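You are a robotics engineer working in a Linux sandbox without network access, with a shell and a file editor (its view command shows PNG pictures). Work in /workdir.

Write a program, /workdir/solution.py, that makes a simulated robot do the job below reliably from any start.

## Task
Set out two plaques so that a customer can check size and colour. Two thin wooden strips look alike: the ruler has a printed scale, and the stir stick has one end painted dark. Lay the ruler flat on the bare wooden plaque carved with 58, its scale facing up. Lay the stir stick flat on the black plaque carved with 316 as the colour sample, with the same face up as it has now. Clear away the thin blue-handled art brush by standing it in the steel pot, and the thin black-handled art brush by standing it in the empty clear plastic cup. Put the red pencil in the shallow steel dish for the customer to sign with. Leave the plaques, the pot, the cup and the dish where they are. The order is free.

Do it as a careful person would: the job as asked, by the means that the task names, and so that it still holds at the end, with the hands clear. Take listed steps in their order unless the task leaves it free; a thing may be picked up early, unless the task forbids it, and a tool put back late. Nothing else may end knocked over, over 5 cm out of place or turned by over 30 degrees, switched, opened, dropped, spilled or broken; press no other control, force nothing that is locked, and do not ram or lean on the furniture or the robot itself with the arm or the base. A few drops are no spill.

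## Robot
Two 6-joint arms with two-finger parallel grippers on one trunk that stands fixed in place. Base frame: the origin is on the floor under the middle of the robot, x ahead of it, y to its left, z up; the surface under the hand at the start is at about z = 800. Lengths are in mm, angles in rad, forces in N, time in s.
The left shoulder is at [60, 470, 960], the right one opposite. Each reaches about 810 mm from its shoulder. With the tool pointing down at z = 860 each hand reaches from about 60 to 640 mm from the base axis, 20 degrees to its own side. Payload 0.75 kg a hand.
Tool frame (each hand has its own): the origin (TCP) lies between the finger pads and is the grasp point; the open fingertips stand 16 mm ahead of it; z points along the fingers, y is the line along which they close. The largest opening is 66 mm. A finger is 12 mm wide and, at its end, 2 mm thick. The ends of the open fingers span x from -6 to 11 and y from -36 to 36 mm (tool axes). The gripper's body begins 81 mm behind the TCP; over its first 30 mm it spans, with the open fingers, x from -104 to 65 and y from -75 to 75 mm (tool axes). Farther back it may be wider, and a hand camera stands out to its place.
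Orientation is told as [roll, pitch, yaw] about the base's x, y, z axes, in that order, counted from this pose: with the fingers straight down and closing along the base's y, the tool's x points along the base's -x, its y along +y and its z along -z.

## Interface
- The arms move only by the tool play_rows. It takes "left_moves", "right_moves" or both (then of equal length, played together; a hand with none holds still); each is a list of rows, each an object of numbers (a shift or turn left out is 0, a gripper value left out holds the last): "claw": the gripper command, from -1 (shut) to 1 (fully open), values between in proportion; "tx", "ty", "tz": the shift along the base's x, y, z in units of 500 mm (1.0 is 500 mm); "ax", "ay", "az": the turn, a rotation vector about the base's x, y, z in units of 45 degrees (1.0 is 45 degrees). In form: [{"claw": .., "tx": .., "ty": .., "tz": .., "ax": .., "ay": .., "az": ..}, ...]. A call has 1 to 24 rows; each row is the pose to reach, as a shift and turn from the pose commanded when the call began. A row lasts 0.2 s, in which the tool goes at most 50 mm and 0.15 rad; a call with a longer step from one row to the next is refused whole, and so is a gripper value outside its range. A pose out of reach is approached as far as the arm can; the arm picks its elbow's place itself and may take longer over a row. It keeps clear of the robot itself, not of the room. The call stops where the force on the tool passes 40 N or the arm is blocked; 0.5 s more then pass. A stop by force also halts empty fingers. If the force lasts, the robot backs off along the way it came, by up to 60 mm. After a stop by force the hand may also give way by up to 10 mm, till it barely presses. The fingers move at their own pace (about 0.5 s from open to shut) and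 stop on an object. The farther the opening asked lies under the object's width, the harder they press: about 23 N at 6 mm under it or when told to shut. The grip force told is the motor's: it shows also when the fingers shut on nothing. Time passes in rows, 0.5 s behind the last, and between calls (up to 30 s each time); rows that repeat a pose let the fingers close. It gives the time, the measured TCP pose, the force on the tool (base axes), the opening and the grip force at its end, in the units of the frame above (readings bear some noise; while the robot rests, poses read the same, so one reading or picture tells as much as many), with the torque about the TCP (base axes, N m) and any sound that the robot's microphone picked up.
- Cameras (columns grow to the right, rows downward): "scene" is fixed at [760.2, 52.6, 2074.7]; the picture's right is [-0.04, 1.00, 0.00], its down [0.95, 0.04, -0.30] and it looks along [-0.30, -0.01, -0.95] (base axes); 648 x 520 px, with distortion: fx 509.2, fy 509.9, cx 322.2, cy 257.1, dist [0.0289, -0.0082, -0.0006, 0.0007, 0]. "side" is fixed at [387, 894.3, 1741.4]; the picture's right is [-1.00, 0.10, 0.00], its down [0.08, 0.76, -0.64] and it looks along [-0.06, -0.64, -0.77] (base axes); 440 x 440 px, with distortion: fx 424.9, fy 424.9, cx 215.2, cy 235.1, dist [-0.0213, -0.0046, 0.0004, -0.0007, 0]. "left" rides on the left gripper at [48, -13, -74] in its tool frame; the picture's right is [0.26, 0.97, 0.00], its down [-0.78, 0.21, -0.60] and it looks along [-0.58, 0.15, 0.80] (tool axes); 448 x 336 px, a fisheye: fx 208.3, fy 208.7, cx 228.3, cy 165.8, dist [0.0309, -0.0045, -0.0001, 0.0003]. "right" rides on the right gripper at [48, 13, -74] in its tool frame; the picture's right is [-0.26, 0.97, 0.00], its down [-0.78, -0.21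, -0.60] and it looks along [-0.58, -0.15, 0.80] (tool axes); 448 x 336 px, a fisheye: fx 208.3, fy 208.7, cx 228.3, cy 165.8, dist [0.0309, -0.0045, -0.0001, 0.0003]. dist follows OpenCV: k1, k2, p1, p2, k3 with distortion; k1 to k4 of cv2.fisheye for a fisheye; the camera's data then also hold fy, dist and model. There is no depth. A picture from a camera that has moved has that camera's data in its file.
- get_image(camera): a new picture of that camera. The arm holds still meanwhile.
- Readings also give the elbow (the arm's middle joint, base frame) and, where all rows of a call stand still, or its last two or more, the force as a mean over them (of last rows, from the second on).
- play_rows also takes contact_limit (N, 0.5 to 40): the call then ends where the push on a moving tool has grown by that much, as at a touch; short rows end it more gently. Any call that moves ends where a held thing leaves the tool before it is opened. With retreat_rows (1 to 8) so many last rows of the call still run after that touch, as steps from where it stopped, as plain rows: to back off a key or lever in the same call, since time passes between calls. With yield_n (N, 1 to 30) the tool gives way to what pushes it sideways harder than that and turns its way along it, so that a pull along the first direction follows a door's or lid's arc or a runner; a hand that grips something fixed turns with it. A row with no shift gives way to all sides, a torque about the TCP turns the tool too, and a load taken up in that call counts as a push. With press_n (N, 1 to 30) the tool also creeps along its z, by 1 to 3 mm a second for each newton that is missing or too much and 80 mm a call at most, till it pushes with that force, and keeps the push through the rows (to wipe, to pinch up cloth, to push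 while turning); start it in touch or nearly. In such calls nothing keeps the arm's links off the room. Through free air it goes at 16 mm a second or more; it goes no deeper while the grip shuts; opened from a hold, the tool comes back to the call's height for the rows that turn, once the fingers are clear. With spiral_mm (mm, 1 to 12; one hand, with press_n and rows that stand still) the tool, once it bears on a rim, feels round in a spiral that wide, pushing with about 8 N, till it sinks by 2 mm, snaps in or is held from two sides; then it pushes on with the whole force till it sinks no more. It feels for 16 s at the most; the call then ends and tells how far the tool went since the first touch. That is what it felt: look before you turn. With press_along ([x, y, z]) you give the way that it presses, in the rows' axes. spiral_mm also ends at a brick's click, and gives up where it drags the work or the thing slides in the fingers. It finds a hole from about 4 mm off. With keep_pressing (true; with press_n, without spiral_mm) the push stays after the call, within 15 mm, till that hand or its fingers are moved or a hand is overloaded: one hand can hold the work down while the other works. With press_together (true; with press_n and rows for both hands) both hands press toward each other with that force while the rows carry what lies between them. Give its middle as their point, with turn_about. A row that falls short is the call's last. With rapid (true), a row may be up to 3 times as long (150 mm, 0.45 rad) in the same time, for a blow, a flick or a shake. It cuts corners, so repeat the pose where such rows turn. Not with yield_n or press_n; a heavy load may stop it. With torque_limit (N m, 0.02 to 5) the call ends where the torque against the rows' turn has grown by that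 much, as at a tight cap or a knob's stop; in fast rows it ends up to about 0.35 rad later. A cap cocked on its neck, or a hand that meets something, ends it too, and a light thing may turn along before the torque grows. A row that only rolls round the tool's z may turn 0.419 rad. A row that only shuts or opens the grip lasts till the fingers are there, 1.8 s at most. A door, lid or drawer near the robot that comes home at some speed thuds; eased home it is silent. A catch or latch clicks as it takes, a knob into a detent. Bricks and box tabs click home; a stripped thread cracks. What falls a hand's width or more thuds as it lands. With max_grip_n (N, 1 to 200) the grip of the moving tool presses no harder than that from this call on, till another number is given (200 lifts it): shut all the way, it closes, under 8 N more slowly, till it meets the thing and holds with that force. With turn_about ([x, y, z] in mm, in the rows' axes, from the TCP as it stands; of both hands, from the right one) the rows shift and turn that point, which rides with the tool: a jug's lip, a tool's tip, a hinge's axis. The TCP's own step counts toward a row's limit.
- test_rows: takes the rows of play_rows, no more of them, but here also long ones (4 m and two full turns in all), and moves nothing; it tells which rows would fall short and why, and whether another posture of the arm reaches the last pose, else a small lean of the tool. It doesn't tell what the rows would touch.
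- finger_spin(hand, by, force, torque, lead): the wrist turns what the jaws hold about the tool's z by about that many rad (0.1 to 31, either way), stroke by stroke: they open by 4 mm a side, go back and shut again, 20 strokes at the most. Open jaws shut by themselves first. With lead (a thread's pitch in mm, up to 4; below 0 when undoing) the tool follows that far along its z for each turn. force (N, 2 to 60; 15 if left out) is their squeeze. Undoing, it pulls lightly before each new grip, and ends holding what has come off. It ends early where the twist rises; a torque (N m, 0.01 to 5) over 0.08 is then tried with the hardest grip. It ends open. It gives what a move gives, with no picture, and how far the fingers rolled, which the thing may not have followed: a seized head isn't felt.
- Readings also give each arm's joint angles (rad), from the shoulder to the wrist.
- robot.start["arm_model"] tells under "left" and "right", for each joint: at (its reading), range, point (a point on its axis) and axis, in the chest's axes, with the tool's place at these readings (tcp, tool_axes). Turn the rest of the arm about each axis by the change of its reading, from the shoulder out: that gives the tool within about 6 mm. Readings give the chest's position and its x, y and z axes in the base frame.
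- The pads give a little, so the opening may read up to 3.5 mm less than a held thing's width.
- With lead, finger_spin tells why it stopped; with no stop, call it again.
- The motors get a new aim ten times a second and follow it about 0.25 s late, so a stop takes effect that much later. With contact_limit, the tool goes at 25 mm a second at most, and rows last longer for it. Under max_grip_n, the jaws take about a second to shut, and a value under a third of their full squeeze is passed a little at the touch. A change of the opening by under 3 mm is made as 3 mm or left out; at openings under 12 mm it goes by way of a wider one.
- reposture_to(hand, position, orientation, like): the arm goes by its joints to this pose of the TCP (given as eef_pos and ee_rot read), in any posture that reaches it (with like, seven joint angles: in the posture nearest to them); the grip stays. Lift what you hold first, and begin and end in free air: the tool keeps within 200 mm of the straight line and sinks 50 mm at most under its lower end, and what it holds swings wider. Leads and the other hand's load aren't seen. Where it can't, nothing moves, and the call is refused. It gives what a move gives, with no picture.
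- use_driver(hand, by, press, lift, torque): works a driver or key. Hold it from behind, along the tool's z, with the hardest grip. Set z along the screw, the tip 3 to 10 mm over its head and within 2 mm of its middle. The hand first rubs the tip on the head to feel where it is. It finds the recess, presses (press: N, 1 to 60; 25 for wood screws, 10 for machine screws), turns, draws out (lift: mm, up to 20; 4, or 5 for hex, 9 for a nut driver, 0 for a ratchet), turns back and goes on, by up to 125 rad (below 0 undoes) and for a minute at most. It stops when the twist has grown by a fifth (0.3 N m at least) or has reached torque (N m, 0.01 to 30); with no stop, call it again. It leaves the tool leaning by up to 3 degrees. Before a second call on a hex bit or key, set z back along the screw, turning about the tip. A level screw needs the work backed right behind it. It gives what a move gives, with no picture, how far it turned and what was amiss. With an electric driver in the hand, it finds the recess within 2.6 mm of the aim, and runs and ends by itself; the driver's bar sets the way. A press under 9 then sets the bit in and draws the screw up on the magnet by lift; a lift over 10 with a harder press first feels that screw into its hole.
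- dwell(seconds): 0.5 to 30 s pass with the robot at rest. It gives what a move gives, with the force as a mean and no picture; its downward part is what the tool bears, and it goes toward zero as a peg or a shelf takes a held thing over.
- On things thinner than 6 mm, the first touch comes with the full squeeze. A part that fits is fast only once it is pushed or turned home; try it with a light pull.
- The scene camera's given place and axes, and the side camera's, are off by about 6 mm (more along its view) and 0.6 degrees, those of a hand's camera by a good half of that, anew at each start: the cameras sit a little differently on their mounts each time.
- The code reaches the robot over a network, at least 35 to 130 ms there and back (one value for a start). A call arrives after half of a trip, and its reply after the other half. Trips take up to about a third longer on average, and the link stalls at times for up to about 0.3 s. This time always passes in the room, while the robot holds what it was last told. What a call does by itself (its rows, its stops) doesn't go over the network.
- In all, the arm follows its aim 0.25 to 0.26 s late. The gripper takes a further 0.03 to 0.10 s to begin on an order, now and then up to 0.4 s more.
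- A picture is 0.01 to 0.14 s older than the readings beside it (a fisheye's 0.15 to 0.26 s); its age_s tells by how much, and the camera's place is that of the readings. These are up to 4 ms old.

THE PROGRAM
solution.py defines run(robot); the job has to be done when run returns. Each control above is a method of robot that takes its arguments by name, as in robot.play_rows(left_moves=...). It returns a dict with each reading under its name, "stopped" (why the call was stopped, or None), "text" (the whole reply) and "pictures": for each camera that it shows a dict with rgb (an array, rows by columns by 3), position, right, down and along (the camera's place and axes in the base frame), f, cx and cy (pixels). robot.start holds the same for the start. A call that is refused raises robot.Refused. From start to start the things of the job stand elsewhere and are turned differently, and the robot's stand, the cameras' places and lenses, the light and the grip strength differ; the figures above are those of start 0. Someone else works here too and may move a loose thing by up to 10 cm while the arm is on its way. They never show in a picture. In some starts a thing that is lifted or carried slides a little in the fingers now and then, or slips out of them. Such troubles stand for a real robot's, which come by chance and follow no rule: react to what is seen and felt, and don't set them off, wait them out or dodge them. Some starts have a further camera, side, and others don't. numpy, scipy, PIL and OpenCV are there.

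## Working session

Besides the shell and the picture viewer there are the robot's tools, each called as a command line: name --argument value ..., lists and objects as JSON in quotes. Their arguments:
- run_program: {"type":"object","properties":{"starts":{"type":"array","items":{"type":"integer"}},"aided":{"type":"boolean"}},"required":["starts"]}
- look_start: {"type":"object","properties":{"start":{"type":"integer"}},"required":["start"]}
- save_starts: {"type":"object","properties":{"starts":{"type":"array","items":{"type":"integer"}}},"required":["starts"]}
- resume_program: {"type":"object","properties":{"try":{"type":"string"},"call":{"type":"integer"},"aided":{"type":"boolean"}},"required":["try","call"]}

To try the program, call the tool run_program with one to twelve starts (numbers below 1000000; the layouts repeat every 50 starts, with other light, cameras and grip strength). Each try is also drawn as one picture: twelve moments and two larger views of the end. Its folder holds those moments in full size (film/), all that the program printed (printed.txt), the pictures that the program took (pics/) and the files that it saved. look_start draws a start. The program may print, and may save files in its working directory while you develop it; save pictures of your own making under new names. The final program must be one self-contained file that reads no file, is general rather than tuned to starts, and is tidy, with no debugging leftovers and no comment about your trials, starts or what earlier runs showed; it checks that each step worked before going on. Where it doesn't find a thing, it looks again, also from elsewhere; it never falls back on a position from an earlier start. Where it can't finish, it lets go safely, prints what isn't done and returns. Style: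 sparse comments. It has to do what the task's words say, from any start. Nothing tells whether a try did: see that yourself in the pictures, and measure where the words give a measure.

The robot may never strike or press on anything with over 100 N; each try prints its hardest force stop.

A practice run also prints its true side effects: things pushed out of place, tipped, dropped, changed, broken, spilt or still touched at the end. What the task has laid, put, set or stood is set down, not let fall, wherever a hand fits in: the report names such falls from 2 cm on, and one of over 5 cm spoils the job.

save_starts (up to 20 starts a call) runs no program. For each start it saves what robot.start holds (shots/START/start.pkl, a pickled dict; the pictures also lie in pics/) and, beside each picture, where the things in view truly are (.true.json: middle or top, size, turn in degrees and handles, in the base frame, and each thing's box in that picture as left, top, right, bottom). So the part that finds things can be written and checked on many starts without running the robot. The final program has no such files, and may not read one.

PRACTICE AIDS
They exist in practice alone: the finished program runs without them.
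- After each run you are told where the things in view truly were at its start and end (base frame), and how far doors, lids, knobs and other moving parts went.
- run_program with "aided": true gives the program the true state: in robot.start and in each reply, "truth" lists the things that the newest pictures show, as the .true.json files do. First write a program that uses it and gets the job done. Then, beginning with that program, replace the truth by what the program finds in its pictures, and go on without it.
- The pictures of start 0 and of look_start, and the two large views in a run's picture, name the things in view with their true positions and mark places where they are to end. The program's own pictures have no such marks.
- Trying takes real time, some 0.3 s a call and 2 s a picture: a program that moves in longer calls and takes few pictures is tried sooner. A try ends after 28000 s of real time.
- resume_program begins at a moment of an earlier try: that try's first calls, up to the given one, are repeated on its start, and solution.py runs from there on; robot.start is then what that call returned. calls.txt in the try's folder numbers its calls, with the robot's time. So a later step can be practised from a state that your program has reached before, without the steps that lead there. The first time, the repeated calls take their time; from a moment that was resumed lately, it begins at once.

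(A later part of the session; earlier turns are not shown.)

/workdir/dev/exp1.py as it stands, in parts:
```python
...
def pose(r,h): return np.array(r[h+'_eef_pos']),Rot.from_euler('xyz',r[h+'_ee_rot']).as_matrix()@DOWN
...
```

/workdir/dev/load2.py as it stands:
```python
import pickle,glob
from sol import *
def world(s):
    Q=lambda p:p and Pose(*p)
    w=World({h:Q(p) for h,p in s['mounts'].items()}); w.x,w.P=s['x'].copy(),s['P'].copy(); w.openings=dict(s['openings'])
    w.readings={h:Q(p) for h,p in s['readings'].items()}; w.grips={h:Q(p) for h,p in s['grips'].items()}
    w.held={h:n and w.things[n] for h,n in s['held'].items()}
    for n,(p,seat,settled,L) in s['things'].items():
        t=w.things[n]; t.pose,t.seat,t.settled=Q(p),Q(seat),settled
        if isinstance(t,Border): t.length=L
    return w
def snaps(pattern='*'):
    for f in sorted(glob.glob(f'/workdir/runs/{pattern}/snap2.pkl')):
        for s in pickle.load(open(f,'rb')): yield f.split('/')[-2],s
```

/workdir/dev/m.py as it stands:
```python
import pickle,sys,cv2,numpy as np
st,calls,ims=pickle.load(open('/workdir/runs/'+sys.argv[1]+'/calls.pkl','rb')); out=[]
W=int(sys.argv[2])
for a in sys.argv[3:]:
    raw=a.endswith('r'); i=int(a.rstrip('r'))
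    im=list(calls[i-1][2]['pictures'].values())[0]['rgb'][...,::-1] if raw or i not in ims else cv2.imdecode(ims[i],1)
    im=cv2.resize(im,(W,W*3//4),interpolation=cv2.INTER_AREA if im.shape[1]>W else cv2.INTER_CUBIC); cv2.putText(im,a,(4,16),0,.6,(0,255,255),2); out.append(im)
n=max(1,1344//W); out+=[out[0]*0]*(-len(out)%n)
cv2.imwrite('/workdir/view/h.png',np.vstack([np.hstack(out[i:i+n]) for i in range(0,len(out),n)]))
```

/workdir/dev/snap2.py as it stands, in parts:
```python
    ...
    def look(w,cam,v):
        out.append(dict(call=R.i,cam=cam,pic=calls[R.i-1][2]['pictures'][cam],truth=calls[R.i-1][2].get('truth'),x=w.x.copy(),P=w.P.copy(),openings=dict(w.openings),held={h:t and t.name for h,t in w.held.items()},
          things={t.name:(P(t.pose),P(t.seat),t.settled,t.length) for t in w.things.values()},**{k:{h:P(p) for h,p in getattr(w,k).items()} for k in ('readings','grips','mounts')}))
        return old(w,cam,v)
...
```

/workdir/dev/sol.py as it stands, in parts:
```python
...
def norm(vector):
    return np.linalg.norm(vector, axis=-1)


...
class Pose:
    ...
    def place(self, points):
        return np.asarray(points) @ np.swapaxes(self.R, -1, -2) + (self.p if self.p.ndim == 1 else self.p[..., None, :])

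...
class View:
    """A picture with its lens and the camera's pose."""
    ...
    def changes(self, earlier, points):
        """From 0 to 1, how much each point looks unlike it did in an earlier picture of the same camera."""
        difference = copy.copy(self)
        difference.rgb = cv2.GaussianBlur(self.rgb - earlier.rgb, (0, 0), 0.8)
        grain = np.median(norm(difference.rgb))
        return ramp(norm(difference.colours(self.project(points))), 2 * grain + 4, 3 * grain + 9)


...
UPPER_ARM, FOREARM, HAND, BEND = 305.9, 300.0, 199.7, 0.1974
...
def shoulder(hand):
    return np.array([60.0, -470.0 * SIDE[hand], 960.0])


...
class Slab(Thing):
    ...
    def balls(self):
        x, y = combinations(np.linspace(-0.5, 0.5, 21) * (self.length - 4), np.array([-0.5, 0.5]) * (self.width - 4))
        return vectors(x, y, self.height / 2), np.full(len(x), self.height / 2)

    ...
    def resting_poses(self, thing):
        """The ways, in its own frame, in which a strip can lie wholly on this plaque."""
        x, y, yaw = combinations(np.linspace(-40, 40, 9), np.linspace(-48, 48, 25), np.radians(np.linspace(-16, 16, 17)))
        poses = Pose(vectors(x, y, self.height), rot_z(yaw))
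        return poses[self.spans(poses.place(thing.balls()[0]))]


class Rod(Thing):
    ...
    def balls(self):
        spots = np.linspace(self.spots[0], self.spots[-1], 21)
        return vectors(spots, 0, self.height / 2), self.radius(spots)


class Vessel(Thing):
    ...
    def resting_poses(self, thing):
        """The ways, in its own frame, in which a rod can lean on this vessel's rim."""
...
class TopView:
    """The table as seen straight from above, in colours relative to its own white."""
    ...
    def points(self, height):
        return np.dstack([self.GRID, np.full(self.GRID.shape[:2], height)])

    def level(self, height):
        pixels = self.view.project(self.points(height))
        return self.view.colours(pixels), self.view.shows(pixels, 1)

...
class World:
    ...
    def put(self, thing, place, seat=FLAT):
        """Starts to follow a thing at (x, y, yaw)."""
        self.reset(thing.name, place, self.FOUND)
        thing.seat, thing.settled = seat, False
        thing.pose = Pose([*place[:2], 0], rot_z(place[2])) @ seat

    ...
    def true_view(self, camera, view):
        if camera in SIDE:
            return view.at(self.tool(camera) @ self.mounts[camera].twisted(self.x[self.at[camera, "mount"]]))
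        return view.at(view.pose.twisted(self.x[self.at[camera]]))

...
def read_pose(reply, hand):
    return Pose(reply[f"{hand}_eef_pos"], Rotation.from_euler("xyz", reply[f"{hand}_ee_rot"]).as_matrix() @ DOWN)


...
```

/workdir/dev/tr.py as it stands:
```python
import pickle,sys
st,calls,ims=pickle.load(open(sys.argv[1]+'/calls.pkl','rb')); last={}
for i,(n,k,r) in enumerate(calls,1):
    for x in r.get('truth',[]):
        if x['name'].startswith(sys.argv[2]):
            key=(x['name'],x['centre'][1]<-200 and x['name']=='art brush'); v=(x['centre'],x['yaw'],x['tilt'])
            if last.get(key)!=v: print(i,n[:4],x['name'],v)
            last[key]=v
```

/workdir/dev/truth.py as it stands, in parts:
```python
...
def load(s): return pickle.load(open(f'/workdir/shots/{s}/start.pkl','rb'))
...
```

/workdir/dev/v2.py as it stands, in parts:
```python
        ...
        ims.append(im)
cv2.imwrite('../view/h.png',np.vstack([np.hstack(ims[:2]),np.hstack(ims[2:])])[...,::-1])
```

View /workdir/view/h.png

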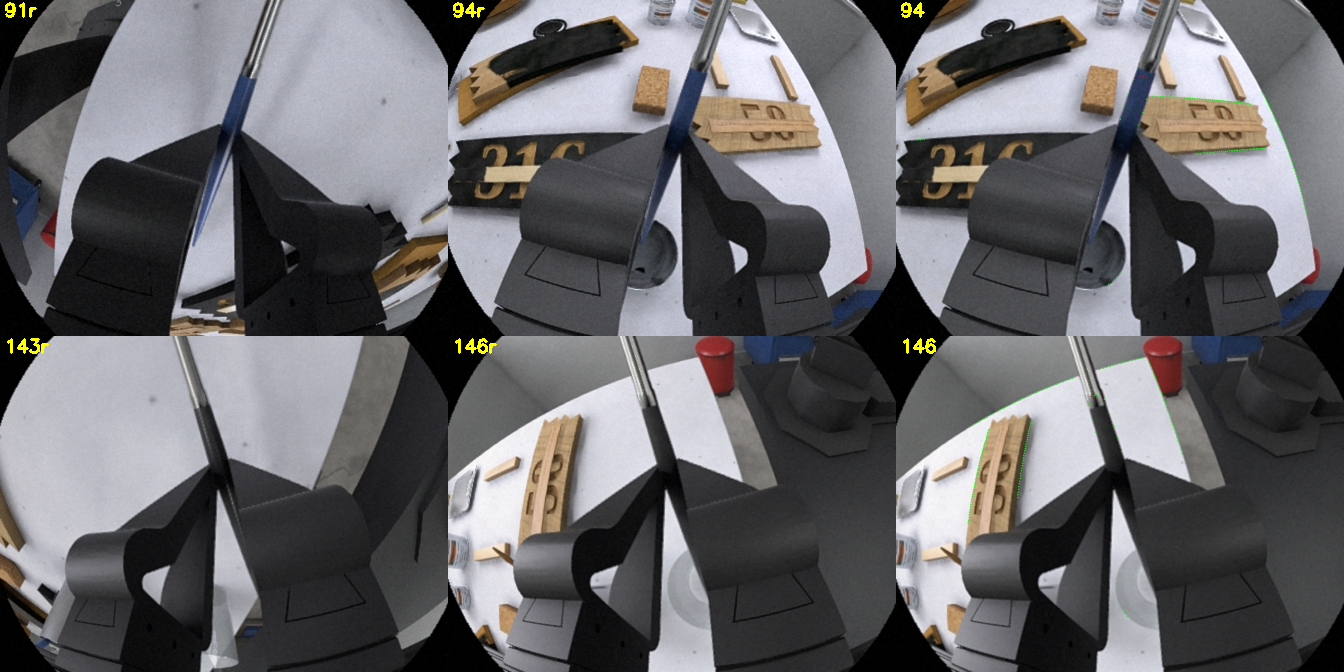

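```bash
cd /workdir; grep -E -B3 "SETBACK" runs/017_start70/log.txt | grep -v TEXT | grep -B3 -E "SETBACK the" | cut -c1-250
```

```text
[11]  move r  [ 410. -360.  854.] err [0.3 0.3 0.4] [ 0.  -0.3  0.1] F [2.2, 1.7, 6.3] o 0.0 t 26.6
[12]  move r  [ 410. -360.  830.] err [-0.5 -0.2  0.6] [ 0.1 -0.  -0.1] F [2.7, 1.7, 6.9] o 0.0 t 27.8
[13] look right all:27/49 ruler:0/22 barepla:27/27  dr [-0.8 -0.1 -0.2][ 0.  -0.1  0. ]
[13] SETBACK the ruler is not where it was
--
[108] DELIVER stir stick>black plaque left cost 2 spot -16 pitch -0 flip 1 goal [20. 10. 24.]
[109]  move l  [539. 161. 876.] err [-0.7 -2.1  1.4] [-0.1  0.2 -0.1] F [-26.0, 17.9, -3.1] o 25.9 t 201.1
[110] look left all:94/108 stirsti:29/41 e:0/3 blackpl:33/33 bluebru:19/19 e:3/3 dish:13/13 nearedg:0/3  dl [0.3 1.3 0.4][-0.1  0.3 -0.1] grip [ 0.4  0.  -0.1][ 0.1 -0.1 -0.2] est-true [-9.9  7.9  3.8] tilt -0/8 yaw -90/-90.0
[110] SETBACK the stir stick has shifted in the fingers
--
--
[172]  move l  [363. -59. 829.] err [ 0.6  1.5 -3.6] [ 0.4 -0.1  0.1] F [-3.4, 8.6, 1.4] o 25.9 t 311.9
[173]  move l  [363. -59. 829.] err [ 1.  -2.3  5. ] [-0.4 -0.1 -0.3] F [0.7, -1.4, -8.6] o 25.9 t 313.1
[174] SETBACK the left arm did not finish a move (stopped in row 2 (left hand): the force on the tool passed its limit at 40 N (the readings are from after the stop); the commanded pose is now the measured one)
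--
[180] look left all:89/93 barepla:11/11 blackpl:25/25 bluebru:4/8 e:0/3 pencil:41/41 e:3/3 cup:8/8  dl [ 0.6 -0.8 -0.1][-0.2 -0.  -0.2]
[181]  move l  [363. -60. 853.] err [ 0.4  0.2 -3.7] [0.9 0.4 0. ] F [-14.4, 32.7, 0.3] o 25.9 t 328.0
[182] SETBACK the left arm did not finish a move (stopped in row 3 (left hand): the force on the tool passed its limit at 40 N (the readings are from after the stop); the commanded pose is now the measured one)
--
[238] DELIVER blue brush>pot right cost 1 spot 16 pitch -21 flip 1 goal [ -7.7  28.9 108.6]
[240]  move r  [ 454. -117. 1056.] err [-1.8  1.4  0.5] [-0.7 -0.2  0.3] F [24.1, 11.7, 6.0] o 7.7 t 440.5
[241] look right all:102/105 barepla:6/6 blackpl:52/52 bluebru:7/10 e:0/3 pencil:14/14 e:3/3 nearedg:23/23  dr [-0.7 -1.6 -0.1][-0.2 -0.1  0.4] grip [-2.  -0.1 -0.7][ 0.4  0.6 -0.1] est-true [-10.2   7.2  -1.5] tilt 61/67 yaw 106/107.0
[241] SETBACK the blue brush has shifted in the fingers
--
--
[340]  move l  [362. -60. 829.] err [ 0.3  0.5 -1.1] [0.3 0.2 0.2] F [0.2, -2.2, 6.2] o 25.5 t 614.5
[341] look left all:56/59 blackpl:17/17 pencil:38/42 e:4/4  dl [-0.1 -0.2 -0.2][ 0. -0.  0.]
[342] SETBACK the left arm did not finish a move (stopped in row 5 (left hand): the force on the tool passed its limit at 40 N (the readings are from after the stop); the commanded pose is now the measured one)
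--
[349]  move l  [368. -59. 851.] err [0.2 1.1 1.2] [0.1 0.  0. ] F [2.9, -6.8, 5.4] o 25.5 t 630.6
[350]  move l  [368. -59. 827.] err [ 1.6  1.  -3.4] [ 0.3 -0.2  0.3] F [4.1, -9.1, 4.2] o 25.5 t 631.8
[351] SETBACK the left arm did not finish a move (stopped in row 3 (left hand): the force on the tool passed its limit at 40 N (the readings are from after the stop); the commanded pose is now the measured one)
```

```bash
cd /workdir; export OMP_NUM_THREADS=1; python dev/m.py 017_start69 448 42 47 47r 54 57 57r; cp view/h.png view/a.png;  python dev/m.py 017_start70 448 110r 180r 341r;  python -c "
import cv2,numpy as np
cv2.imwrite('view/h.png',np.vstack([cv2.imread(f'view/{x}.png') for x in 'ah']))"; awk -F'[][]' '($2>=166 && $2<=200) || ($2>=334 && $2<=360)' runs/017_start70/log.txt | grep -v "look scene" | cut -c1-190; python dev/tr.py runs/017_start70 'brush pot'; python dev/tr.py runs/017_start70 'mixing'
```

```text
[166]  move l  [ 105.  225. 1100.] err [-0.5  0.6  0.2] [-0.  -0.  -0.1] F [1.4, -13.2, 6.4] o 66.1 t 303.1
[167] SURVEY ruler* [ 0. -3.] stir st* [-4.  8.] bare pl [-9. 11.] black p [-9. 12.] blue br [-9.  8.] black b [-9. 10.] pencil [-10.   8.] pot [-9.  8.] cup [-9.  8.] dish [-9.  8.] shares 
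[167] PICK pencil>dish left cost 7 spot 12 pitch -20 flip 1 goal [-21.5 -37.3  36.6]
[168]  move l  [359. -53. 918.] err [ 1.4 -1.7  0.8] [-0.2  0.2 -0.2] F [-9.0, 19.1, -0.4] o 25.9 t 307.1
[169] look left all:88/94 barepla:11/11 blackpl:25/25 bluebru:3/9 e:3/3 pencil:41/41 e:3/3 cup:8/8  dl [0.5 0.  1.2][ 0.1 -0.1  0. ]
[170]  move l  [363. -59. 853.] err [0.3 0.8 2.3] [-0.   0.1  0.5] F [2.4, -7.1, 7.0] o 25.9 t 309.4
[171]  move l  [363. -59. 829.] err [ 0.   1.5 -3.7] [0.3 0.2 0.1] F [-1.7, 2.8, 3.9] o 25.9 t 310.9
[172]  move l  [363. -59. 829.] err [ 0.6  1.5 -3.6] [ 0.4 -0.1  0.1] F [-3.4, 8.6, 1.4] o 25.9 t 311.9
[173]  move l  [363. -59. 829.] err [ 1.  -2.3  5. ] [-0.4 -0.1 -0.3] F [0.7, -1.4, -8.6] o 25.9 t 313.1
[174] TEXT stopped in row 2 (left hand): the force on the tool passed its limit at 40 N (the readings are from after the stop); the commanded pose is now the measured one
[174] SETBACK the left arm did not finish a move (stopped in row 2 (left hand): the force on the tool passed its limit at 40 N (the readings are from after the stop); the commanded pose is n
[175]  jaws 25.9 -> 25.9 0.0 [360.3 -55.2 820.1] 
[176]  move l  [360. -55. 880.] err [-0.4  2.8 -8.4] [ 0.7  0.1 -0. ] F [-0.5, 2.7, -8.9] o 25.9 t 318.5
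[177]  move l  [ 105.  225. 1100.] err [-1.1  0.2 -0.2] [-0.2  0.   0.2] F [3.4, -12.9, 6.2] o 66.1 t 321.9
[178] SURVEY ruler* [ -3. -23.] stir st* [-4.  8.] bare pl [-9. 11.] black p [-9. 12.] blue br [-9.  7.] black b [-9. 10.] pencil [-10.   8.] pot [-9.  8.] cup [-9.  8.] dish [-9.  8.] share
[178] PICK pencil>dish left cost 8 spot 12 pitch -20 flip 1 goal [-21.5 -37.3  36.6]
[179]  move l  [360. -53. 918.] err [-1.1 -0.2  2.4] [-0.4  0.  -0.3] F [-5.5, 11.1, 1.6] o 25.9 t 325.7
[180] look left all:89/93 barepla:11/11 blackpl:25/25 bluebru:4/8 e:0/3 pencil:41/41 e:3/3 cup:8/8  dl [ 0.6 -0.8 -0.1][-0.2 -0.  -0.2]
[181]  move l  [363. -60. 853.] err [ 0.4  0.2 -3.7] [0.9 0.4 0. ] F [-14.4, 32.7, 0.3] o 25.9 t 328.0
[182] TEXT stopped in row 3 (left hand): the force on the tool passed its limit at 40 N (the readings are from after the stop); the commanded pose is now the measured one
[182] SETBACK the left arm did not finish a move (stopped in row 3 (left hand): the force on the tool passed its limit at 40 N (the readings are from after the stop); the commanded pose is n
[183]  jaws 25.9 -> 25.9 0.1 [362.5 -59.3 831.1] 
[184]  move l  [362. -58. 891.] err [ -1.6   2.5 -19.2] [1.6 0.8 0. ] F [-13.0, 29.9, -2.2] o 25.9 t 332.8
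[185]  move l  [ 105.  225. 1100.] err [-1.8 -0.3 -1.8] [-0.3  0.1 -0. ] F [4.3, -13.2, 5.4] o 66.1 t 336.1
[186] SURVEY ruler* [ 4. 17.] stir st* [-4.  8.] bare pl [-9. 11.] black p [-9. 12.] blue br [-9.  8.] black b [-9. 10.] pencil [-10.   8.] pot [-9.  8.] cup [-9.  8.] dish [-9.  8.] shares 
[186] PICK blue brush>table left cost 14 spot 12 pitch 0 flip 1 goal [0. 0. 2.]
[187]  move l  [305. 257. 916.] err [-1.5  0.6  2. ] [ 0.2  0.3 -0.1] F [0.6, -1.9, 7.7] o 28.0 t 339.1
[188] look left all:123/130 barepla:5/5 blackpl:21/21 bluebru:54/61 e:9/9 pencil:25/25 e:3/3 nearedg:13/13 sideedg:5/5  dl [-1.1 -1.3 -1.4][-0.2  0.   0.1]
[189]  move l  [304. 260. 851.] err [ 0.4  0.5 -0.8] [ 0.2 -0.1 -0.1] F [1.1, -3.3, 6.7] o 28.0 t 341.5
[190]  move l  [304. 260. 827.] err [1.2 0.2 0.3] [ 0.1 -0.3 -0.1] F [3.6, -1.6, 7.0] o 28.0 t 342.8
[191] look left all:95/97 blackpl:5/5 bluebru:52/54 e:6/6 pencil:30/30 e:3/3 nearedg:7/7  dl [-0.4 -0.1 -0.5][0. 0. 0.]
[192]  move l  [304. 260. 818.] err [-1.6  0.4  0.1] [0.4 0.4 0.2] F [0.3, -2.1, 6.8] o 28.0 t 344.3
[193]  press [314.0, 251.8, 815.7] [-1.8, 1.4, 17.2] 27.6 345.7
[194]  press [313.9, 251.8, 815.7] [-1.7, 1.6, 9.2] 27.6 347.1
[194]  touched [-1.2  0.3 -0.3]
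[195]  press [314.5, 251.5, 815.7] [4.4, -2.7, 9.3] 7.7 349.1
[195]  jaws 0 -> 7.7 32.9 [303.7 260.2 816. ] 
[196]  move l  [304. 260. 851.] err [-1.4  0.8 -0.6] [ 0.1  0.4 -0.1] F [-0.9, 0.4, -11.3] o 7.7 t 351.2
[197] look left all:41/41 barepla:2/2 blackpl:12/12 bluebru:12/12 e:3/3 pencil:5/5 nearedg:9/9  dl [-0.1 -0.1 -0.3][-0. -0.  0.] grip [-0.1  0.  -0.2][-0.4  0.2  0.1] est-true [-9.3 10.1  0.
[197] DELIVER blue brush>table left cost 1 spot 13 pitch 0 flip 1 goal [0. 0. 2.]
[199]  move l  [346.  92. 853.] err [-0.3 -1.5  3.1] [ 0.3  0.4 -0.2] F [-10.8, 17.0, -0.4] o 7.7 t 359.3
[200] look left all:40/40 blackpl:11/11 bluebru:12/12 e:3/3 nearedg:17/17  dl [ 0.6 -0.  -0.4][ 0.  -0.1  0. ] grip [-0.2  0.  -0.2][-0.3  0.3  0.1] est-true [-10.1   6.1  -0.1] tilt -0/3 ya
[334]  move r  [ 276. -181.  964.] err [ 1.5 -1.1 -0.1] [ 0.   0.2 -0.6] F [-14.6, -11.1, -1.7] o 29.0 t 603.3
[335]  move r  [ 105. -225. 1100.] err [-1.3  0.4 -1.8] [-0.3 -0.1  0.2] F [4.8, 11.9, 7.3] o 65.8 t 606.4
[336] FOUND {'black brush': [0.66, 252.22, -188.55, 0.31]}
[336] SURVEY ruler* [-16.   7.] stir st* [-4.  8.] bare pl [-9. 11.] black p [-9. 12.] blue br* [ 0. 18.] black b* [-15.   9.] pencil [-10.   8.] pot [-8.  8.] cup [-9.  8.] dish [-8.  8.] s
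[336] PICK pencil>dish left cost 11 spot 12 pitch -20 flip 1 goal [-21.5 -37.3  36.6]
[337]  move l  [359. -53. 918.] err [-0.8 -2.6  2.4] [ 0.1 -0.1 -0.3] F [-10.1, 22.6, -2.9] o 25.5 t 611.0
[338] look left all:85/85 barepla:11/11 blackpl:25/25 pencil:40/40 e:3/3 cup:9/9  dl [-0.1 -0.3  0.8][ 0.  -0.1 -0. ]
[339]  move l  [362. -60. 853.] err [-0.3  1.1  1.2] [0.1 0.1 0. ] F [1.9, -6.8, 5.8] o 25.5 t 613.2
[340]  move l  [362. -60. 829.] err [ 0.3  0.5 -1.1] [0.3 0.2 0.2] F [0.2, -2.2, 6.2] o 25.5 t 614.5
[341] look left all:56/59 blackpl:17/17 pencil:38/42 e:4/4  dl [-0.1 -0.2 -0.2][ 0. -0.  0.]
[342] TEXT stopped in row 5 (left hand): the force on the tool passed its limit at 40 N (the readings are from after the stop); the commanded pose is now the measured one
[342] SETBACK the left arm did not finish a move (stopped in row 5 (left hand): the force on the tool passed its limit at 40 N (the readings are from after the stop); the commanded pose is n
[343]  jaws 25.5 -> 25.5 0.0 [362.3 -59.5 821.1] 
[344]  move l  [362. -60. 881.] err [ -1.6   5.3 -20.1] [ 1.7  0.6 -0. ] F [-0.4, 1.8, -8.6] o 25.5 t 620.5
[345]  move l  [ 105.  225. 1100.] err [-2.5 -0.4  0.1] [-0.   0.3  0.1] F [2.9, -14.3, 7.4] o 65.8 t 623.8
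[346] SURVEY ruler* [ 0. -3.] stir st* [-4.  8.] bare pl [-9. 11.] black p [-9. 12.] blue br* [-1. 19.] black b* [-15.   9.] pencil [-10.   8.] pot [-8.  8.] cup [-9.  8.] dish [-8.  8.] sha
[346] PICK pencil>dish left cost 13 spot 0 pitch -20 flip 0 goal [-21.5 -37.3  36.6]
[347]  move l  [364. -52. 916.] err [ 0.9 -1.2  1.3] [ 0.1  0.1 -0.2] F [-11.4, 23.4, -2.0] o 25.5 t 628.2
[348] look left all:85/88 barepla:4/5 blackpl:6/6 pencil:48/48 e:6/6 pot:19/22 nearedg:8/8  dl [-2.1  2.5 -0.4][-0.1 -0.   0. ]
[349]  move l  [368. -59. 851.] err [0.2 1.1 1.2] [0.1 0.  0. ] F [2.9, -6.8, 5.4] o 25.5 t 630.6
[350]  move l  [368. -59. 827.] err [ 1.6  1.  -3.4] [ 0.3 -0.2  0.3] F [4.1, -9.1, 4.2] o 25.5 t 631.8
[351] TEXT stopped in row 3 (left hand): the force on the tool passed its limit at 40 N (the readings are from after the stop); the commanded pose is now the measured one
[351] SETBACK the left arm did not finish a move (stopped in row 3 (left hand): the force on the tool passed its limit at 40 N (the readings are from after the stop); the commanded pose is n
[352]  jaws 25.5 -> 25.5 0.1 [366.9 -58.9 830.3] 
[353]  move l  [366. -57. 890.] err [ -0.8   3.  -21.3] [ 1.6  0.4 -0.1] F [4.6, -8.7, 2.8] o 25.5 t 636.9
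[354]  move l  [ 105.  225. 1100.] err [ 0.5 -2.   0.2] [ 0.  -0.2 -0.2] F [4.1, -12.7, 6.3] o 65.8 t 640.9
[355] SURVEY ruler* [ 0. -3.] stir st* [-4.  8.] bare pl [-9. 11.] black p [-9. 12.] blue br* [ 1. 18.] black b* [-15.  10.] pencil [-10.   8.] pot [-7.  8.] cup [-9.  8.] dish [-8.  8.] sha
[355] PICK pencil>dish left cost 8 spot 12 pitch -20 flip 1 goal [-21.5 -37.3  36.6]
[356]  move l  [359. -53. 918.] err [-1.2  0.6  1.6] [-0.4  0.4  0.4] F [-12.4, 28.3, -3.0] o 25.5 t 644.8
[357] look left all:82/82 barepla:11/11 blackpl:23/23 pencil:41/41 e:3/3 cup:8/8  dl [ 0.4 -0.1  0.9][ 0.  -0.1  0. ]
[358]  move l  [363. -59. 853.] err [0.7 0.6 1.6] [0.4 0.1 0.4] F [2.7, -6.0, 6.0] o 25.5 t 647.2
[359]  move l  [363. -59. 829.] err [ 0.4 -0.5  0.2] [-0.2 -0.1 -0.1] F [2.8, -8.6, 4.5] o 25.5 t 648.5
[360] look left all:56/62 blackpl:16/16 pencil:39/46 e:4/6  dl [-0.2 -0.1 -0.1][ 0. -0.  0.]
1 play brush pot ([473.0, -166.0, 852.0], 83.0, 0)
270 play brush pot ([473.0, -168.0, 852.0], 83.0, 0)
271 play brush pot ([473.0, -170.0, 852.0], 84.0, 0)
1 play mixing cup ([296.0, -185.0, 843.0], -108.0, 0)
333 play mixing cup ([297.0, -185.0, 843.0], -108.0, 0)
```

View /workdir/view/h.png

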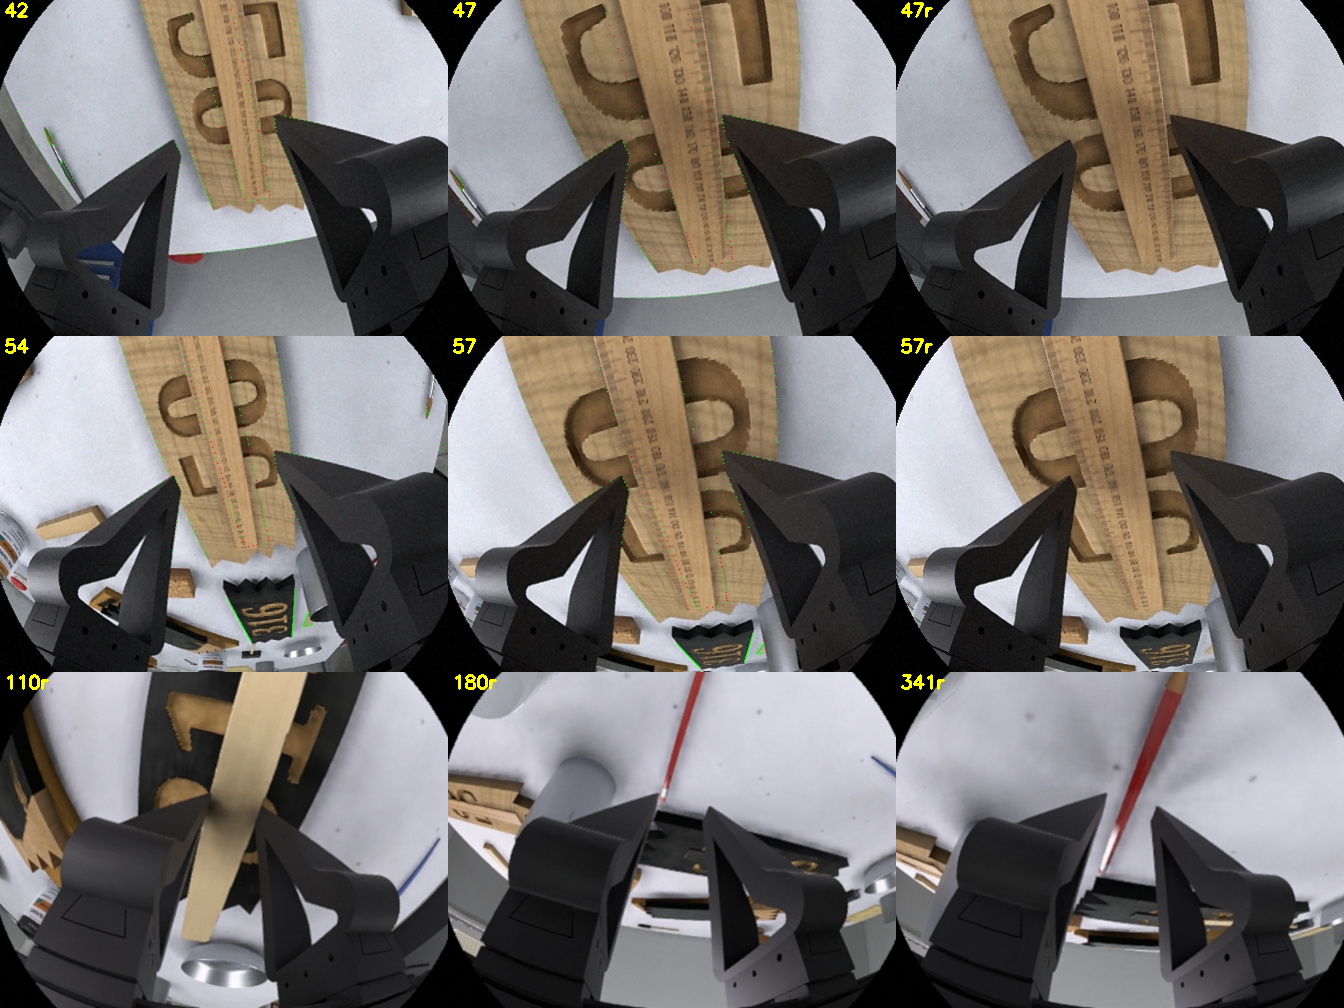

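```bash
cd /workdir; export OMP_NUM_THREADS=1; sed -n '/^# ---.*arms\|^SIDE/,/^def arm_balls/p' src/a_geometry.py | head -120; cat > dev/fz.py <<'E'
import pickle,glob
from sol import *
rows=[]
for f in sorted(glob.glob('/workdir/runs/01[0-9]_*/calls.pkl')):
    if '013_' in f: continue
    st,calls,_=pickle.load(open(f,'rb'))
    for i,(n,k,r) in enumerate(calls,1):
        if n!='play_rows': continue
        h='left' if 'left_moves' in k else 'right'; p=read_pose(r,h); w=norm(p.p-HAND*p.R[:,2]-shoulder(h)); F=norm(r[h+'_force'])
        rows.append((w,F,bool(r['stopped']),'press_n' in k))
        if r['stopped'] and 'press_n' not in k and 'force' in r['stopped']: print(f.split('/')[-2],i,h,p.p,round(w),round(F))
a=np.array(rows,float); a=a[a[:,3]==0]
for lo in list(range(200,500,50))+list(range(500,660,10)):
    b=a[(a[:,0]>=lo)&(a[:,0]<lo+(50 if lo<500 else 10))]
    if len(b): print(lo,len(b),np.percentile(b[:,1],[50,90,100]).round(),int(b[:,2].sum()))
E
cd dev; python fz.py
```

```text
SIDE = {"left": -1, "right": 1}


# ---------------------------------------------------------------- geometry

def rot(vector):
    return Rotation.from_rotvec(vector).as_matrix()


def turn_of(matrix):
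    return Rotation.from_matrix(np.array(matrix)).as_rotvec()


def rot_about(axis, angle):
    i, j = (axis + 1) % 3, (axis + 2) % 3
    R = np.zeros(np.shape(angle) + (3, 3))
    R[..., axis, axis] = 1
    R[..., i, i] = R[..., j, j] = np.cos(angle)
    R[..., j, i], R[..., i, j] = np.sin(angle), -np.sin(angle)
    return R


rot_x, rot_y, rot_z = (functools.partial(rot_about, axis) for axis in range(3))


def norm(vector):
    return np.linalg.norm(vector, axis=-1)


def unit(vector):
    return vector / np.maximum(norm(vector), 1e-9)[..., None]


def dots(a, b):
    return (a * b).sum(-1)


def ramp(value, low, high):
    return np.clip((value - float(low)) / float(high - low), 0, 1)


def vectors(*parts):
    return np.stack(np.broadcast_arrays(*parts), -1).astype(float)


def combinations(*choices):
    return np.array(list(itertools.product(*choices)), float).T


class Pose:
    """A place and three axes, the columns of R; or an array of such poses."""

    def __init__(self, p, R):
        self.p = np.asarray(p, float)
        self.R = np.broadcast_to(R, self.p.shape + (3,))

    def __getitem__(self, index):
        return Pose(self.p[index], self.R[index])

    def __matmul__(self, inner):
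        return Pose(self.p + dots(self.R, inner.p[..., None, :]), self.R @ inner.R)

    @property
    def yaw(self):
        return np.arctan2(self.R[..., 1, 0], self.R[..., 0, 0])

    def inverse(self):
        back = np.swapaxes(self.R, -1, -2)
        return Pose(-dots(back, self.p[..., None, :]), back)

    def place(self, points):
        return np.asarray(points) @ np.swapaxes(self.R, -1, -2) + (self.p if self.p.ndim == 1 else self.p[..., None, :])

    def local(self, points):
        return (np.asarray(points) - self.p) @ self.R

    def shifted(self, shift):
        return Pose(self.p + shift, self.R)

    def twisted(self, twist):
        return Pose(self.p + twist[:3], rot(twist[3:]) @ self.R)

    def twist_to(self, end):
        return np.r_[end.p - self.p, turn_of(end.R @ self.R.T)]


class View:
    """A picture with its lens and the camera's pose."""

    def __init__(self, picture):
        self.rgb = picture["rgb"].astype(np.float32)
        self.pose = Pose(picture["position"], Rotation.from_matrix(
            np.column_stack([picture["right"], picture["down"], picture["along"]])).as_matrix())
        self.focal = np.array([picture["f"], picture.get("fy", picture["f"])])
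        self.middle = np.array([picture["cx"], picture["cy"]])
        self.dist = np.r_[picture.get("dist", []), np.zeros(5)]
        self.fisheye = picture.get("model") == "fisheye"

    def at(self, pose):
        view = copy.copy(self)
        view.pose = pose
        return view

    def project(self, points):
        x, y, z = np.moveaxis(self.pose.local(points), -1, 0)
        k = self.dist
        if self.fisheye:
            r = np.maximum(np.hypot(x, y), 1e-9)
            angle = np.minimum(np.arctan2(r, z), 1.7)
            scale = angle * np.polyval([k[3], k[2], k[1], k[0], 1], angle ** 2) / r
            u, v = x * scale, y * scale
        else:
            a, b = (np.clip(c / np.maximum(z, 1), -1.5, 1.5) for c in (x, y))
            r2 = a * a + b * b
            scale = np.polyval([k[4], k[1], k[0], 1], r2)
            u = a * scale + 2 * k[2] * a * b + k[3] * (r2 + 2 * a * a)
            v = b * scale + k[2] * (r2 + 2 * b * b) + 2 * k[3] * a * b
        return np.stack([u, v], -1) * self.focal + self.middle

    def shows(self, pixels, margin=4):
017_start70 174 left [371.7 -69.8 829.1] 594 3
017_start70 182 left [371.6 -69.5 831.6] 596 26
017_start70 342 left [371.6 -69.6 821.1] 592 31
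017_start70 351 left [377.6 -71.2 830.9] 599 29
200 63 [ 8. 11. 13.] 0
250 188 [ 8. 12. 15.] 0
300 357 [ 7. 12. 16.] 0
350 457 [ 7. 14. 17.] 0
400 1192 [12. 15. 20.] 0
450 818 [ 8. 18. 24.] 4
500 186 [ 9. 21. 25.] 1
510 220 [ 8. 20. 26.] 0
520 249 [ 8. 22. 26.] 0
530 207 [ 9. 23. 28.] 0
540 318 [ 9. 24. 29.] 1
550 402 [ 9. 25. 33.] 2
560 331 [13. 28. 35.] 1
570 204 [22. 30. 34.] 1
580 137 [21. 33. 37.] 0
590 91 [13. 32. 39.] 6
600 22 [18. 33. 36.] 0
```

```bash
cd /workdir; sed -n 140,218p src/a_geometry.py; grep -h "TEXT stopped" runs/01[0-6]_*/log.txt | cut -c1-100 | sed 's/\[[0-9]*\]//' | sort | uniq -c
```

```text
    def shows(self, pixels, margin=4):
        size = np.array(self.rgb.shape[1::-1])
        inside = ((pixels > margin) & (pixels < size - 1 - margin)).all(-1)
        if self.fisheye:
            inside &= np.linalg.norm(pixels - self.middle, axis=-1) < size[0] / 2 - margin
        return inside

    def colours(self, pixels):
        flat = pixels.reshape(len(pixels), -1, 2).astype(np.float32)
        colours = cv2.remap(self.rgb, flat[..., 0], flat[..., 1], cv2.INTER_LINEAR, borderMode=cv2.BORDER_REPLICATE)
        return colours.reshape(*pixels.shape[:-1], 3)

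    def changes(self, earlier, points):
        """From 0 to 1, how much each point looks unlike it did in an earlier picture of the same camera."""
        difference = copy.copy(self)
        difference.rgb = cv2.GaussianBlur(self.rgb - earlier.rgb, (0, 0), 0.8)
        grain = np.median(norm(difference.rgb))
        return ramp(norm(difference.colours(self.project(points))), 2 * grain + 4, 3 * grain + 9)


# ---------------------------------------------------------------- the arms' kinematics and shape

UPPER_ARM, FOREARM, HAND, BEND = 305.9, 300.0, 199.7, 0.1974
LOWEST, HIGHEST = np.array([[-2.0, -1.5, 0.62, -2.0, 0.4, -2.8], [2.0, 1.12, 2.95, 2.0, 2.08, 2.8]])
JOINT_ENDS = np.array([[-3.0, -1.75, 0.1, -3.0, -1.75, -3.0], [3.0, 1.19, 3.05, 3.0, 2.15, 3.0]])
FINGERTIP = np.array([3.7, 0, 16.3])


def other(hand):
    return "left" if hand == "right" else "right"


def shoulder(hand):
    return np.array([60.0, -470.0 * SIDE[hand], 960.0])


def skeleton(hand, joints):
    """The elbow, the wrist and the tool's pose."""
    q, side = np.moveaxis(joints, -1, 0), SIDE[hand]
    fore = rot_z(side * q[0]) @ rot_y(q[1] + q[2])
    elbow = shoulder(hand) + UPPER_ARM * (rot_z(side * q[0]) @ rot_y(q[1] + BEND))[..., 2]
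    wrist = elbow + FOREARM * fore[..., 2]
    R = fore @ rot_z(side * q[3]) @ rot_y(q[4]) @ rot_z(side * q[5])
    return elbow, wrist, Pose(wrist + HAND * R[..., 2], R)


def tool_at(hand, joints):
    return skeleton(hand, joints)[2]


def joints_for(hand, tool):
    """The joint angles for a tool pose; the arm is stretched out toward one that is too far."""
    wrist, side = tool.p - HAND * tool.R[..., 2] - shoulder(hand), SIDE[hand]
    bend = np.arccos(np.clip((dots(wrist, wrist) - UPPER_ARM ** 2 - FOREARM ** 2) / (2 * UPPER_ARM * FOREARM), -1, 1))
    lean = np.arctan2(norm(wrist[..., :2]), wrist[..., 2]) - np.arctan2(FOREARM * np.sin(bend), UPPER_ARM + FOREARM * np.cos(bend))
    heading = np.arctan2(wrist[..., 1], wrist[..., 0])
    M = rot_y(-lean - bend) @ rot_z(-heading) @ tool.R
    return vectors(side * heading, lean - BEND, bend + BEND, side * np.arctan2(M[..., 1, 2], M[..., 0, 2]),
                   np.arccos(np.clip(M[..., 2, 2], -1, 1)), side * np.arctan2(M[..., 2, 1], -M[..., 2, 0]))


def strain(joints):
    """What a posture costs; infinite outside the range in which the arm works well."""
    beyond = np.maximum(np.stack([(1.15 - joints[..., 2]) / 0.25, (0.8 - joints[..., 4]) / 0.25,
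                                  (np.abs(joints[..., 5]) - 2.4) / 0.3, np.abs(joints[..., 3]) / 1.5]), 0)
    return np.where(((joints > LOWEST) & (joints < HIGHEST)).all(-1), (beyond ** 2).sum(0), np.inf)


def gripper_balls(opening):
    """Balls (x, y, z, radius) that cover the gripper, in the tool frame."""
    finger = np.array([[0, 1.4, 15, 1.4], [3.7, 1.4, 15, 1.4], [7.4, 1.4, 15, 1.4], [-1, 3, 8, 3], [7, 3, 8, 3],
                       [-2.5, 5, -2, 5], [7, 5, -2, 5], [-4, 8, -15, 8], [7, 8, -15, 8], [-5, 14, -32, 14],
                       [8, 14, -32, 14], [-8, 20, -58, 21], [8, 20, -58, 21], [8, 38, -58, 20]]) + [0, opening / 2, 0, 0]
    body = [[0, y, -100, 27] for y in (-54, -27, 0, 27, 54)] + [
        [45, -14, -88, 24], [45, 14, -88, 24], [42, 0, -122, 28], [-50, 0, -116, 30], [-80, -10, -106, 28],
        [-80, 10, -106, 28], [0, 0, -130, 42], [0, 0, -165, 42]]
    return np.vstack([finger, finger * [1, -1, 1, 1], body])


      3  TEXT stopped in row 1 (left hand): the force on the tool passed its limit at 40 N (the readings
      4  TEXT stopped in row 1 (right hand): the force on the tool passed its limit at 40 N (the readin
      1  TEXT stopped in row 1 (right hand): the force on the tool passed its limit at 40 N (the reading
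      1  TEXT stopped in row 11 (right hand): the held thing left the tool; the commanded pose is now th
      1  TEXT stopped in row 13 (right hand): the held thing left the tool; the commanded pose is now t
      1  TEXT stopped in row 18 (left hand): the held thing left the tool; the commanded pose is now the
      1  TEXT stopped in row 2 (right hand): the held thing left the tool; the commanded pose is now the
      1  TEXT stopped in row 3 (left hand): the held thing left the tool; the commanded pose is now the 
      1  TEXT stopped in row 4 (right hand): the held thing left the tool; the commanded pose is now th
      2  TEXT stopped in row 6 (right hand): the held thing left the tool; the commanded pose is now the
      2  TEXT stopped in row 7 (left hand): the held thing left the tool; the commanded pose is now the 
      1  TEXT stopped in row 9 (right hand): the held thing left the tool; the commanded pose is now the
```

```bash
cd /workdir/dev; export OMP_NUM_THREADS=1; grep -l "SEAT \(ruler\|stir stick\) 81" ../runs/*/log.txt; python snap2.py 017_start69 017_start70 2>&1 | tail -2; cat > onpl.py <<'E'
from load2 import *
np.set_printoptions(linewidth=200,precision=1,suppress=True)
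S={s['call']:s for r,s in snaps('017_start69')}
s=S[39]; w=world(s); now=w.true_view('scene',View(s['pic'])); earlier=View(S[22]['pic']); t=w.things['ruler']; P=w.things['bare plaque']
print('true',np.array([610,-346])-[610,-350],'plaque',P.pose.p)
poses=P.pose@P.resting_poses(t); b=t.balls()[0][4:]
sh=now.changes(earlier,poses.place(b*[1,.6,1])).mean(-1); i=sh.argmax(); print(sh[i],poses[i].p-P.pose.p,np.degrees(poses[i].yaw))
for k in (1.5,1.7):
    out=now.changes(earlier,poses.place(b*[1,k,1])).mean(-1); i=(sh-out).argmax(); print(k,sh[i],out[i],poses[i].p-P.pose.p,np.degrees(poses[i].yaw))
top=TopView(now); im=np.hstack([np.repeat(now.changes(earlier,top.points(821))[...,None],3,-1),np.clip(top.level(821)[0]/255,0,1)[...,::-1]][::-1][k][150:220,80:300] for k in range(2)) if 0 else np.vstack([np.repeat(now.changes(earlier,top.points(821))[...,None],3,-1)[150:225,80:300],np.clip(top.level(821)[0]/255,0,1)[150:225,80:300,::-1]])
cv2.imwrite('../view/h.png',cv2.resize((im*255).astype(np.uint8),None,fx=4,fy=4))
for c in (42,47,54,57):
    s=S[c]
    for dx in (-6,-3,0,3,6):
        w=world(s); t=w.things['ruler']; P=w.things['bare plaque']; w.put(t,[P.pose.p[0]+dx,P.pose.p[1]+4,np.radians(88)],t.seat)
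        r=w.look('right',View(s['pic'])); print(c,dx,f"{r['ruler'].found:.0f}/{r['ruler'].expected:.0f}",t.pose.p-P.pose.p,np.degrees(t.pose.yaw).round(1))
E
python onpl.py
```

```text
../runs/008_start10/log.txt
../runs/009_start10/log.txt
../runs/009_start17/log.txt
../runs/012_start34/log.txt
../runs/014_start50/log.txt
../runs/014_start52/log.txt
../runs/015_start54/log.txt
../runs/017_start69/log.txt
Trying again: the left arm did not finish a move (stopped in row 3 (left hand): the force on the tool passed its limit at 40 N (the readings are from after the stop); the commanded pose is now the measured one).
017_start70 104 378 378
true [0 4] plaque [ 612.6 -335.9  800. ]
0.8966463 [ -8. -10.  19.] 87.93178434671698
1.5 0.817273 0.28469127 [-12.   0.  19.] 87.93178434671698
1.7 0.83325136 0.28704828 [12. 20. 19.] 87.93178434671698
42 -6 64/75 [ 0.4  3.1 19. ] 88.2
42 -3 64/75 [ 0.4  3.1 19. ] 88.3
42 0 64/75 [ 0.4  3.1 19. ] 88.3
42 3 64/75 [ 0.4  3.2 19. ] 88.3
42 6 64/75 [ 0.4  3.2 19. ] 88.3
47 -6 59/68 [ 0.   3.8 19. ] 88.5
47 -3 59/68 [ 0.   3.9 19. ] 88.5
47 0 59/68 [ 0.   3.9 19. ] 88.5
47 3 59/68 [ 0.  4. 19.] 88.5
47 6 59/68 [ 0.1  4.  19. ] 88.5
54 -6 67/83 [ 0.6  3.9 19. ] 87.9
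54 -3 70/83 [ 0.4 -0.5 19. ] 88.0
54 0 70/83 [ 0.4 -0.5 19. ] 88.0
54 3 70/83 [ 0.4 -0.4 19. ] 88.0
54 6 69/82 [ 0.4 -0.4 19. ] 88.0
57 -6 64/78 [ 0.6  5.8 19. ] 87.8
57 -3 62/78 [ 0.7  5.6 19. ] 87.9
57 0 64/78 [ 0.6  5.9 19. ] 87.9
57 3 64/78 [ 0.6  6.  19. ] 87.9
57 6 64/78 [ 0.6  6.1 19. ] 87.9
```

View /workdir/view/h.png

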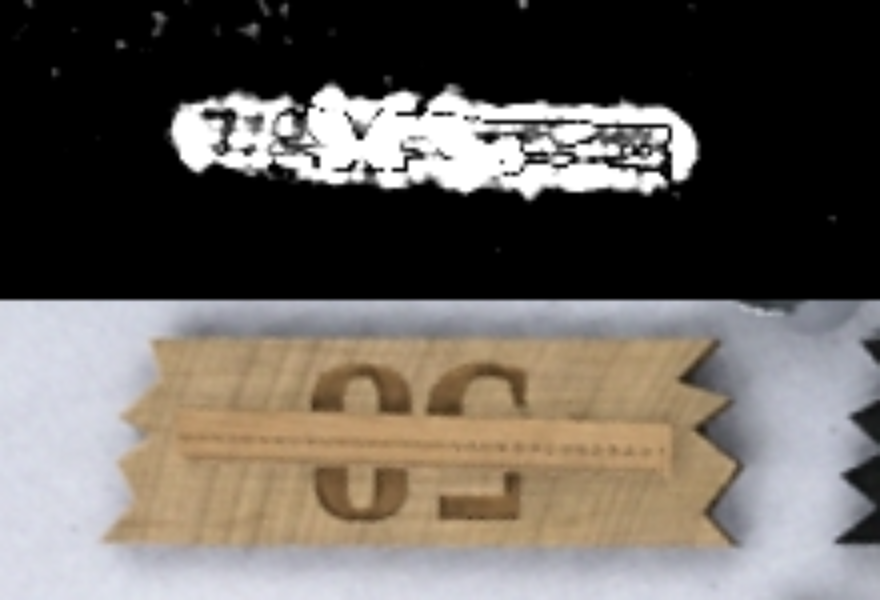

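```bash
cd /workdir; export OMP_NUM_THREADS=1; awk -F'[][]' '$2>=6 && $2<=16' runs/017_start70/log.txt | cut -c1-200; python dev/m.py 017_start70 448 8 10 13
```

```text
[6]  move l  [ 105.  225. 1100.] err [ 1.3 -0.1 -0.4] [ 0.4  0.  -0.2] F [-0.6, 10.2, -10.5] o 66.1 t 18.0
[6] SURVEY ruler [-13.  11.] stir st [-13.  20.] bare pl [-13.  11.] black p [-11.  12.] blue br [-10.  12.] black b [558. -44.] pencil [336. 426.] pot [-11.  10.] cup [281. 602.] dish [-9. 10.] share
[6] DRAG ruler>bare plaque right cost 1 spot -0 pitch 0 flip 0 goal [ 406.8 -359.   800. ] [0. 0. 0.]
[7]  move r  [ 407. -355. 1020.] err [-3.1  0.3  0.3] [ 0. -0.  0.] F [-12.9, -3.5, -3.7] o 50.0 t 22.4
[8] look right all:230/252 ruler:73/73 e:5/5 stirsti:26/28 e:5/7 barepla:59/59 blackpl:15/15 bluebru:19/20 e:8/9 pencil:3/7 e:3/3 pot:13/28 nearedg:22/22  dr [-8.   8.9  0.5][-1.  -3.   2.8]
[9]  move r  [ 410. -360.  919.] err [2.8 1.  0.2] [ 0.1 -0.   0.2] F [1.1, 1.4, 6.6] o 0.0 t 24.3
[10] look right all:109/109 ruler:40/40 barepla:55/55 nearedg:15/15  dr [-0.9 -0.1  0.1][-0.1 -0.1  0.1]
[11]  move r  [ 410. -360.  854.] err [0.3 0.3 0.4] [ 0.  -0.3  0.1] F [2.2, 1.7, 6.3] o 0.0 t 26.6
[12]  move r  [ 410. -360.  830.] err [-0.5 -0.2  0.6] [ 0.1 -0.  -0.1] F [2.7, 1.7, 6.9] o 0.0 t 27.8
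[13] look right all:27/49 ruler:0/22 barepla:27/27  dr [-0.8 -0.1 -0.2][ 0.  -0.1  0. ]
[13] SETBACK the ruler is not where it was
[14]  move r  [ 410. -360.  891.] err [-0.2  0.1 -2.5] [-0.3  0.1 -0.3] F [0.7, -0.4, -9.9] o 0.0 t 30.9
[15]  move r  [ 105. -225. 1100.] err [ 1.7 -1.6 -0.1] [-0.  -0.1  0.1] F [1.8, 3.6, -6.8] o 65.8 t 34.2
[16] look scene all:394/553 ruler:0/57 e:0/8 stirsti:57/57 e:8/8 barepla:40/55 blackpl:56/56 bluebru:40/40 e:9/9 blackbr:3/44 e:1/9 pencil:12/30 e:0/6 pot:22/23 cup:23/48 dish:33/36 nearedg:72/72 side
[16] FOUND {'pencil': [1.0, 377.94, -57.4, 3.14], 'black brush': [0.95, 290.82, -387.74, 1.52]}
[16] look scene all:443/545 ruler:0/57 e:0/8 stirsti:57/57 e:8/8 barepla:40/55 blackpl:56/56 bluebru:40/40 e:9/9 blackbr:37/39 e:7/9 pencil:26/26 e:6/6 pot:22/23 cup:24/48 dish:33/37 nearedg:72/72 sid
[16] FOUND {'ruler': [1.0, 377.29, -310.23, 1.57]}
[16] look scene all:503/547 ruler:60/60 e:10/10 stirsti:57/57 e:8/8 barepla:41/55 blackpl:56/56 bluebru:40/40 e:9/9 blackbr:37/39 e:7/9 pencil:26/26 e:6/6 pot:22/23 cup:24/48 dish:33/37 nearedg:72/72 
[16] SURVEY ruler [-10.   9.] stir st [-10.   9.] bare pl [-10.  11.] black p [-10.  12.] blue br [-10.  10.] black b [-10.  10.] pencil [-11.   9.] pot [-9.  9.] cup [282. 602.] dish [-9.  9.] shares
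[16] PICK ruler>bare plaque right cost 0 spot 0 pitch 0 flip 0 goal [ 0.   0.  21.5]
```

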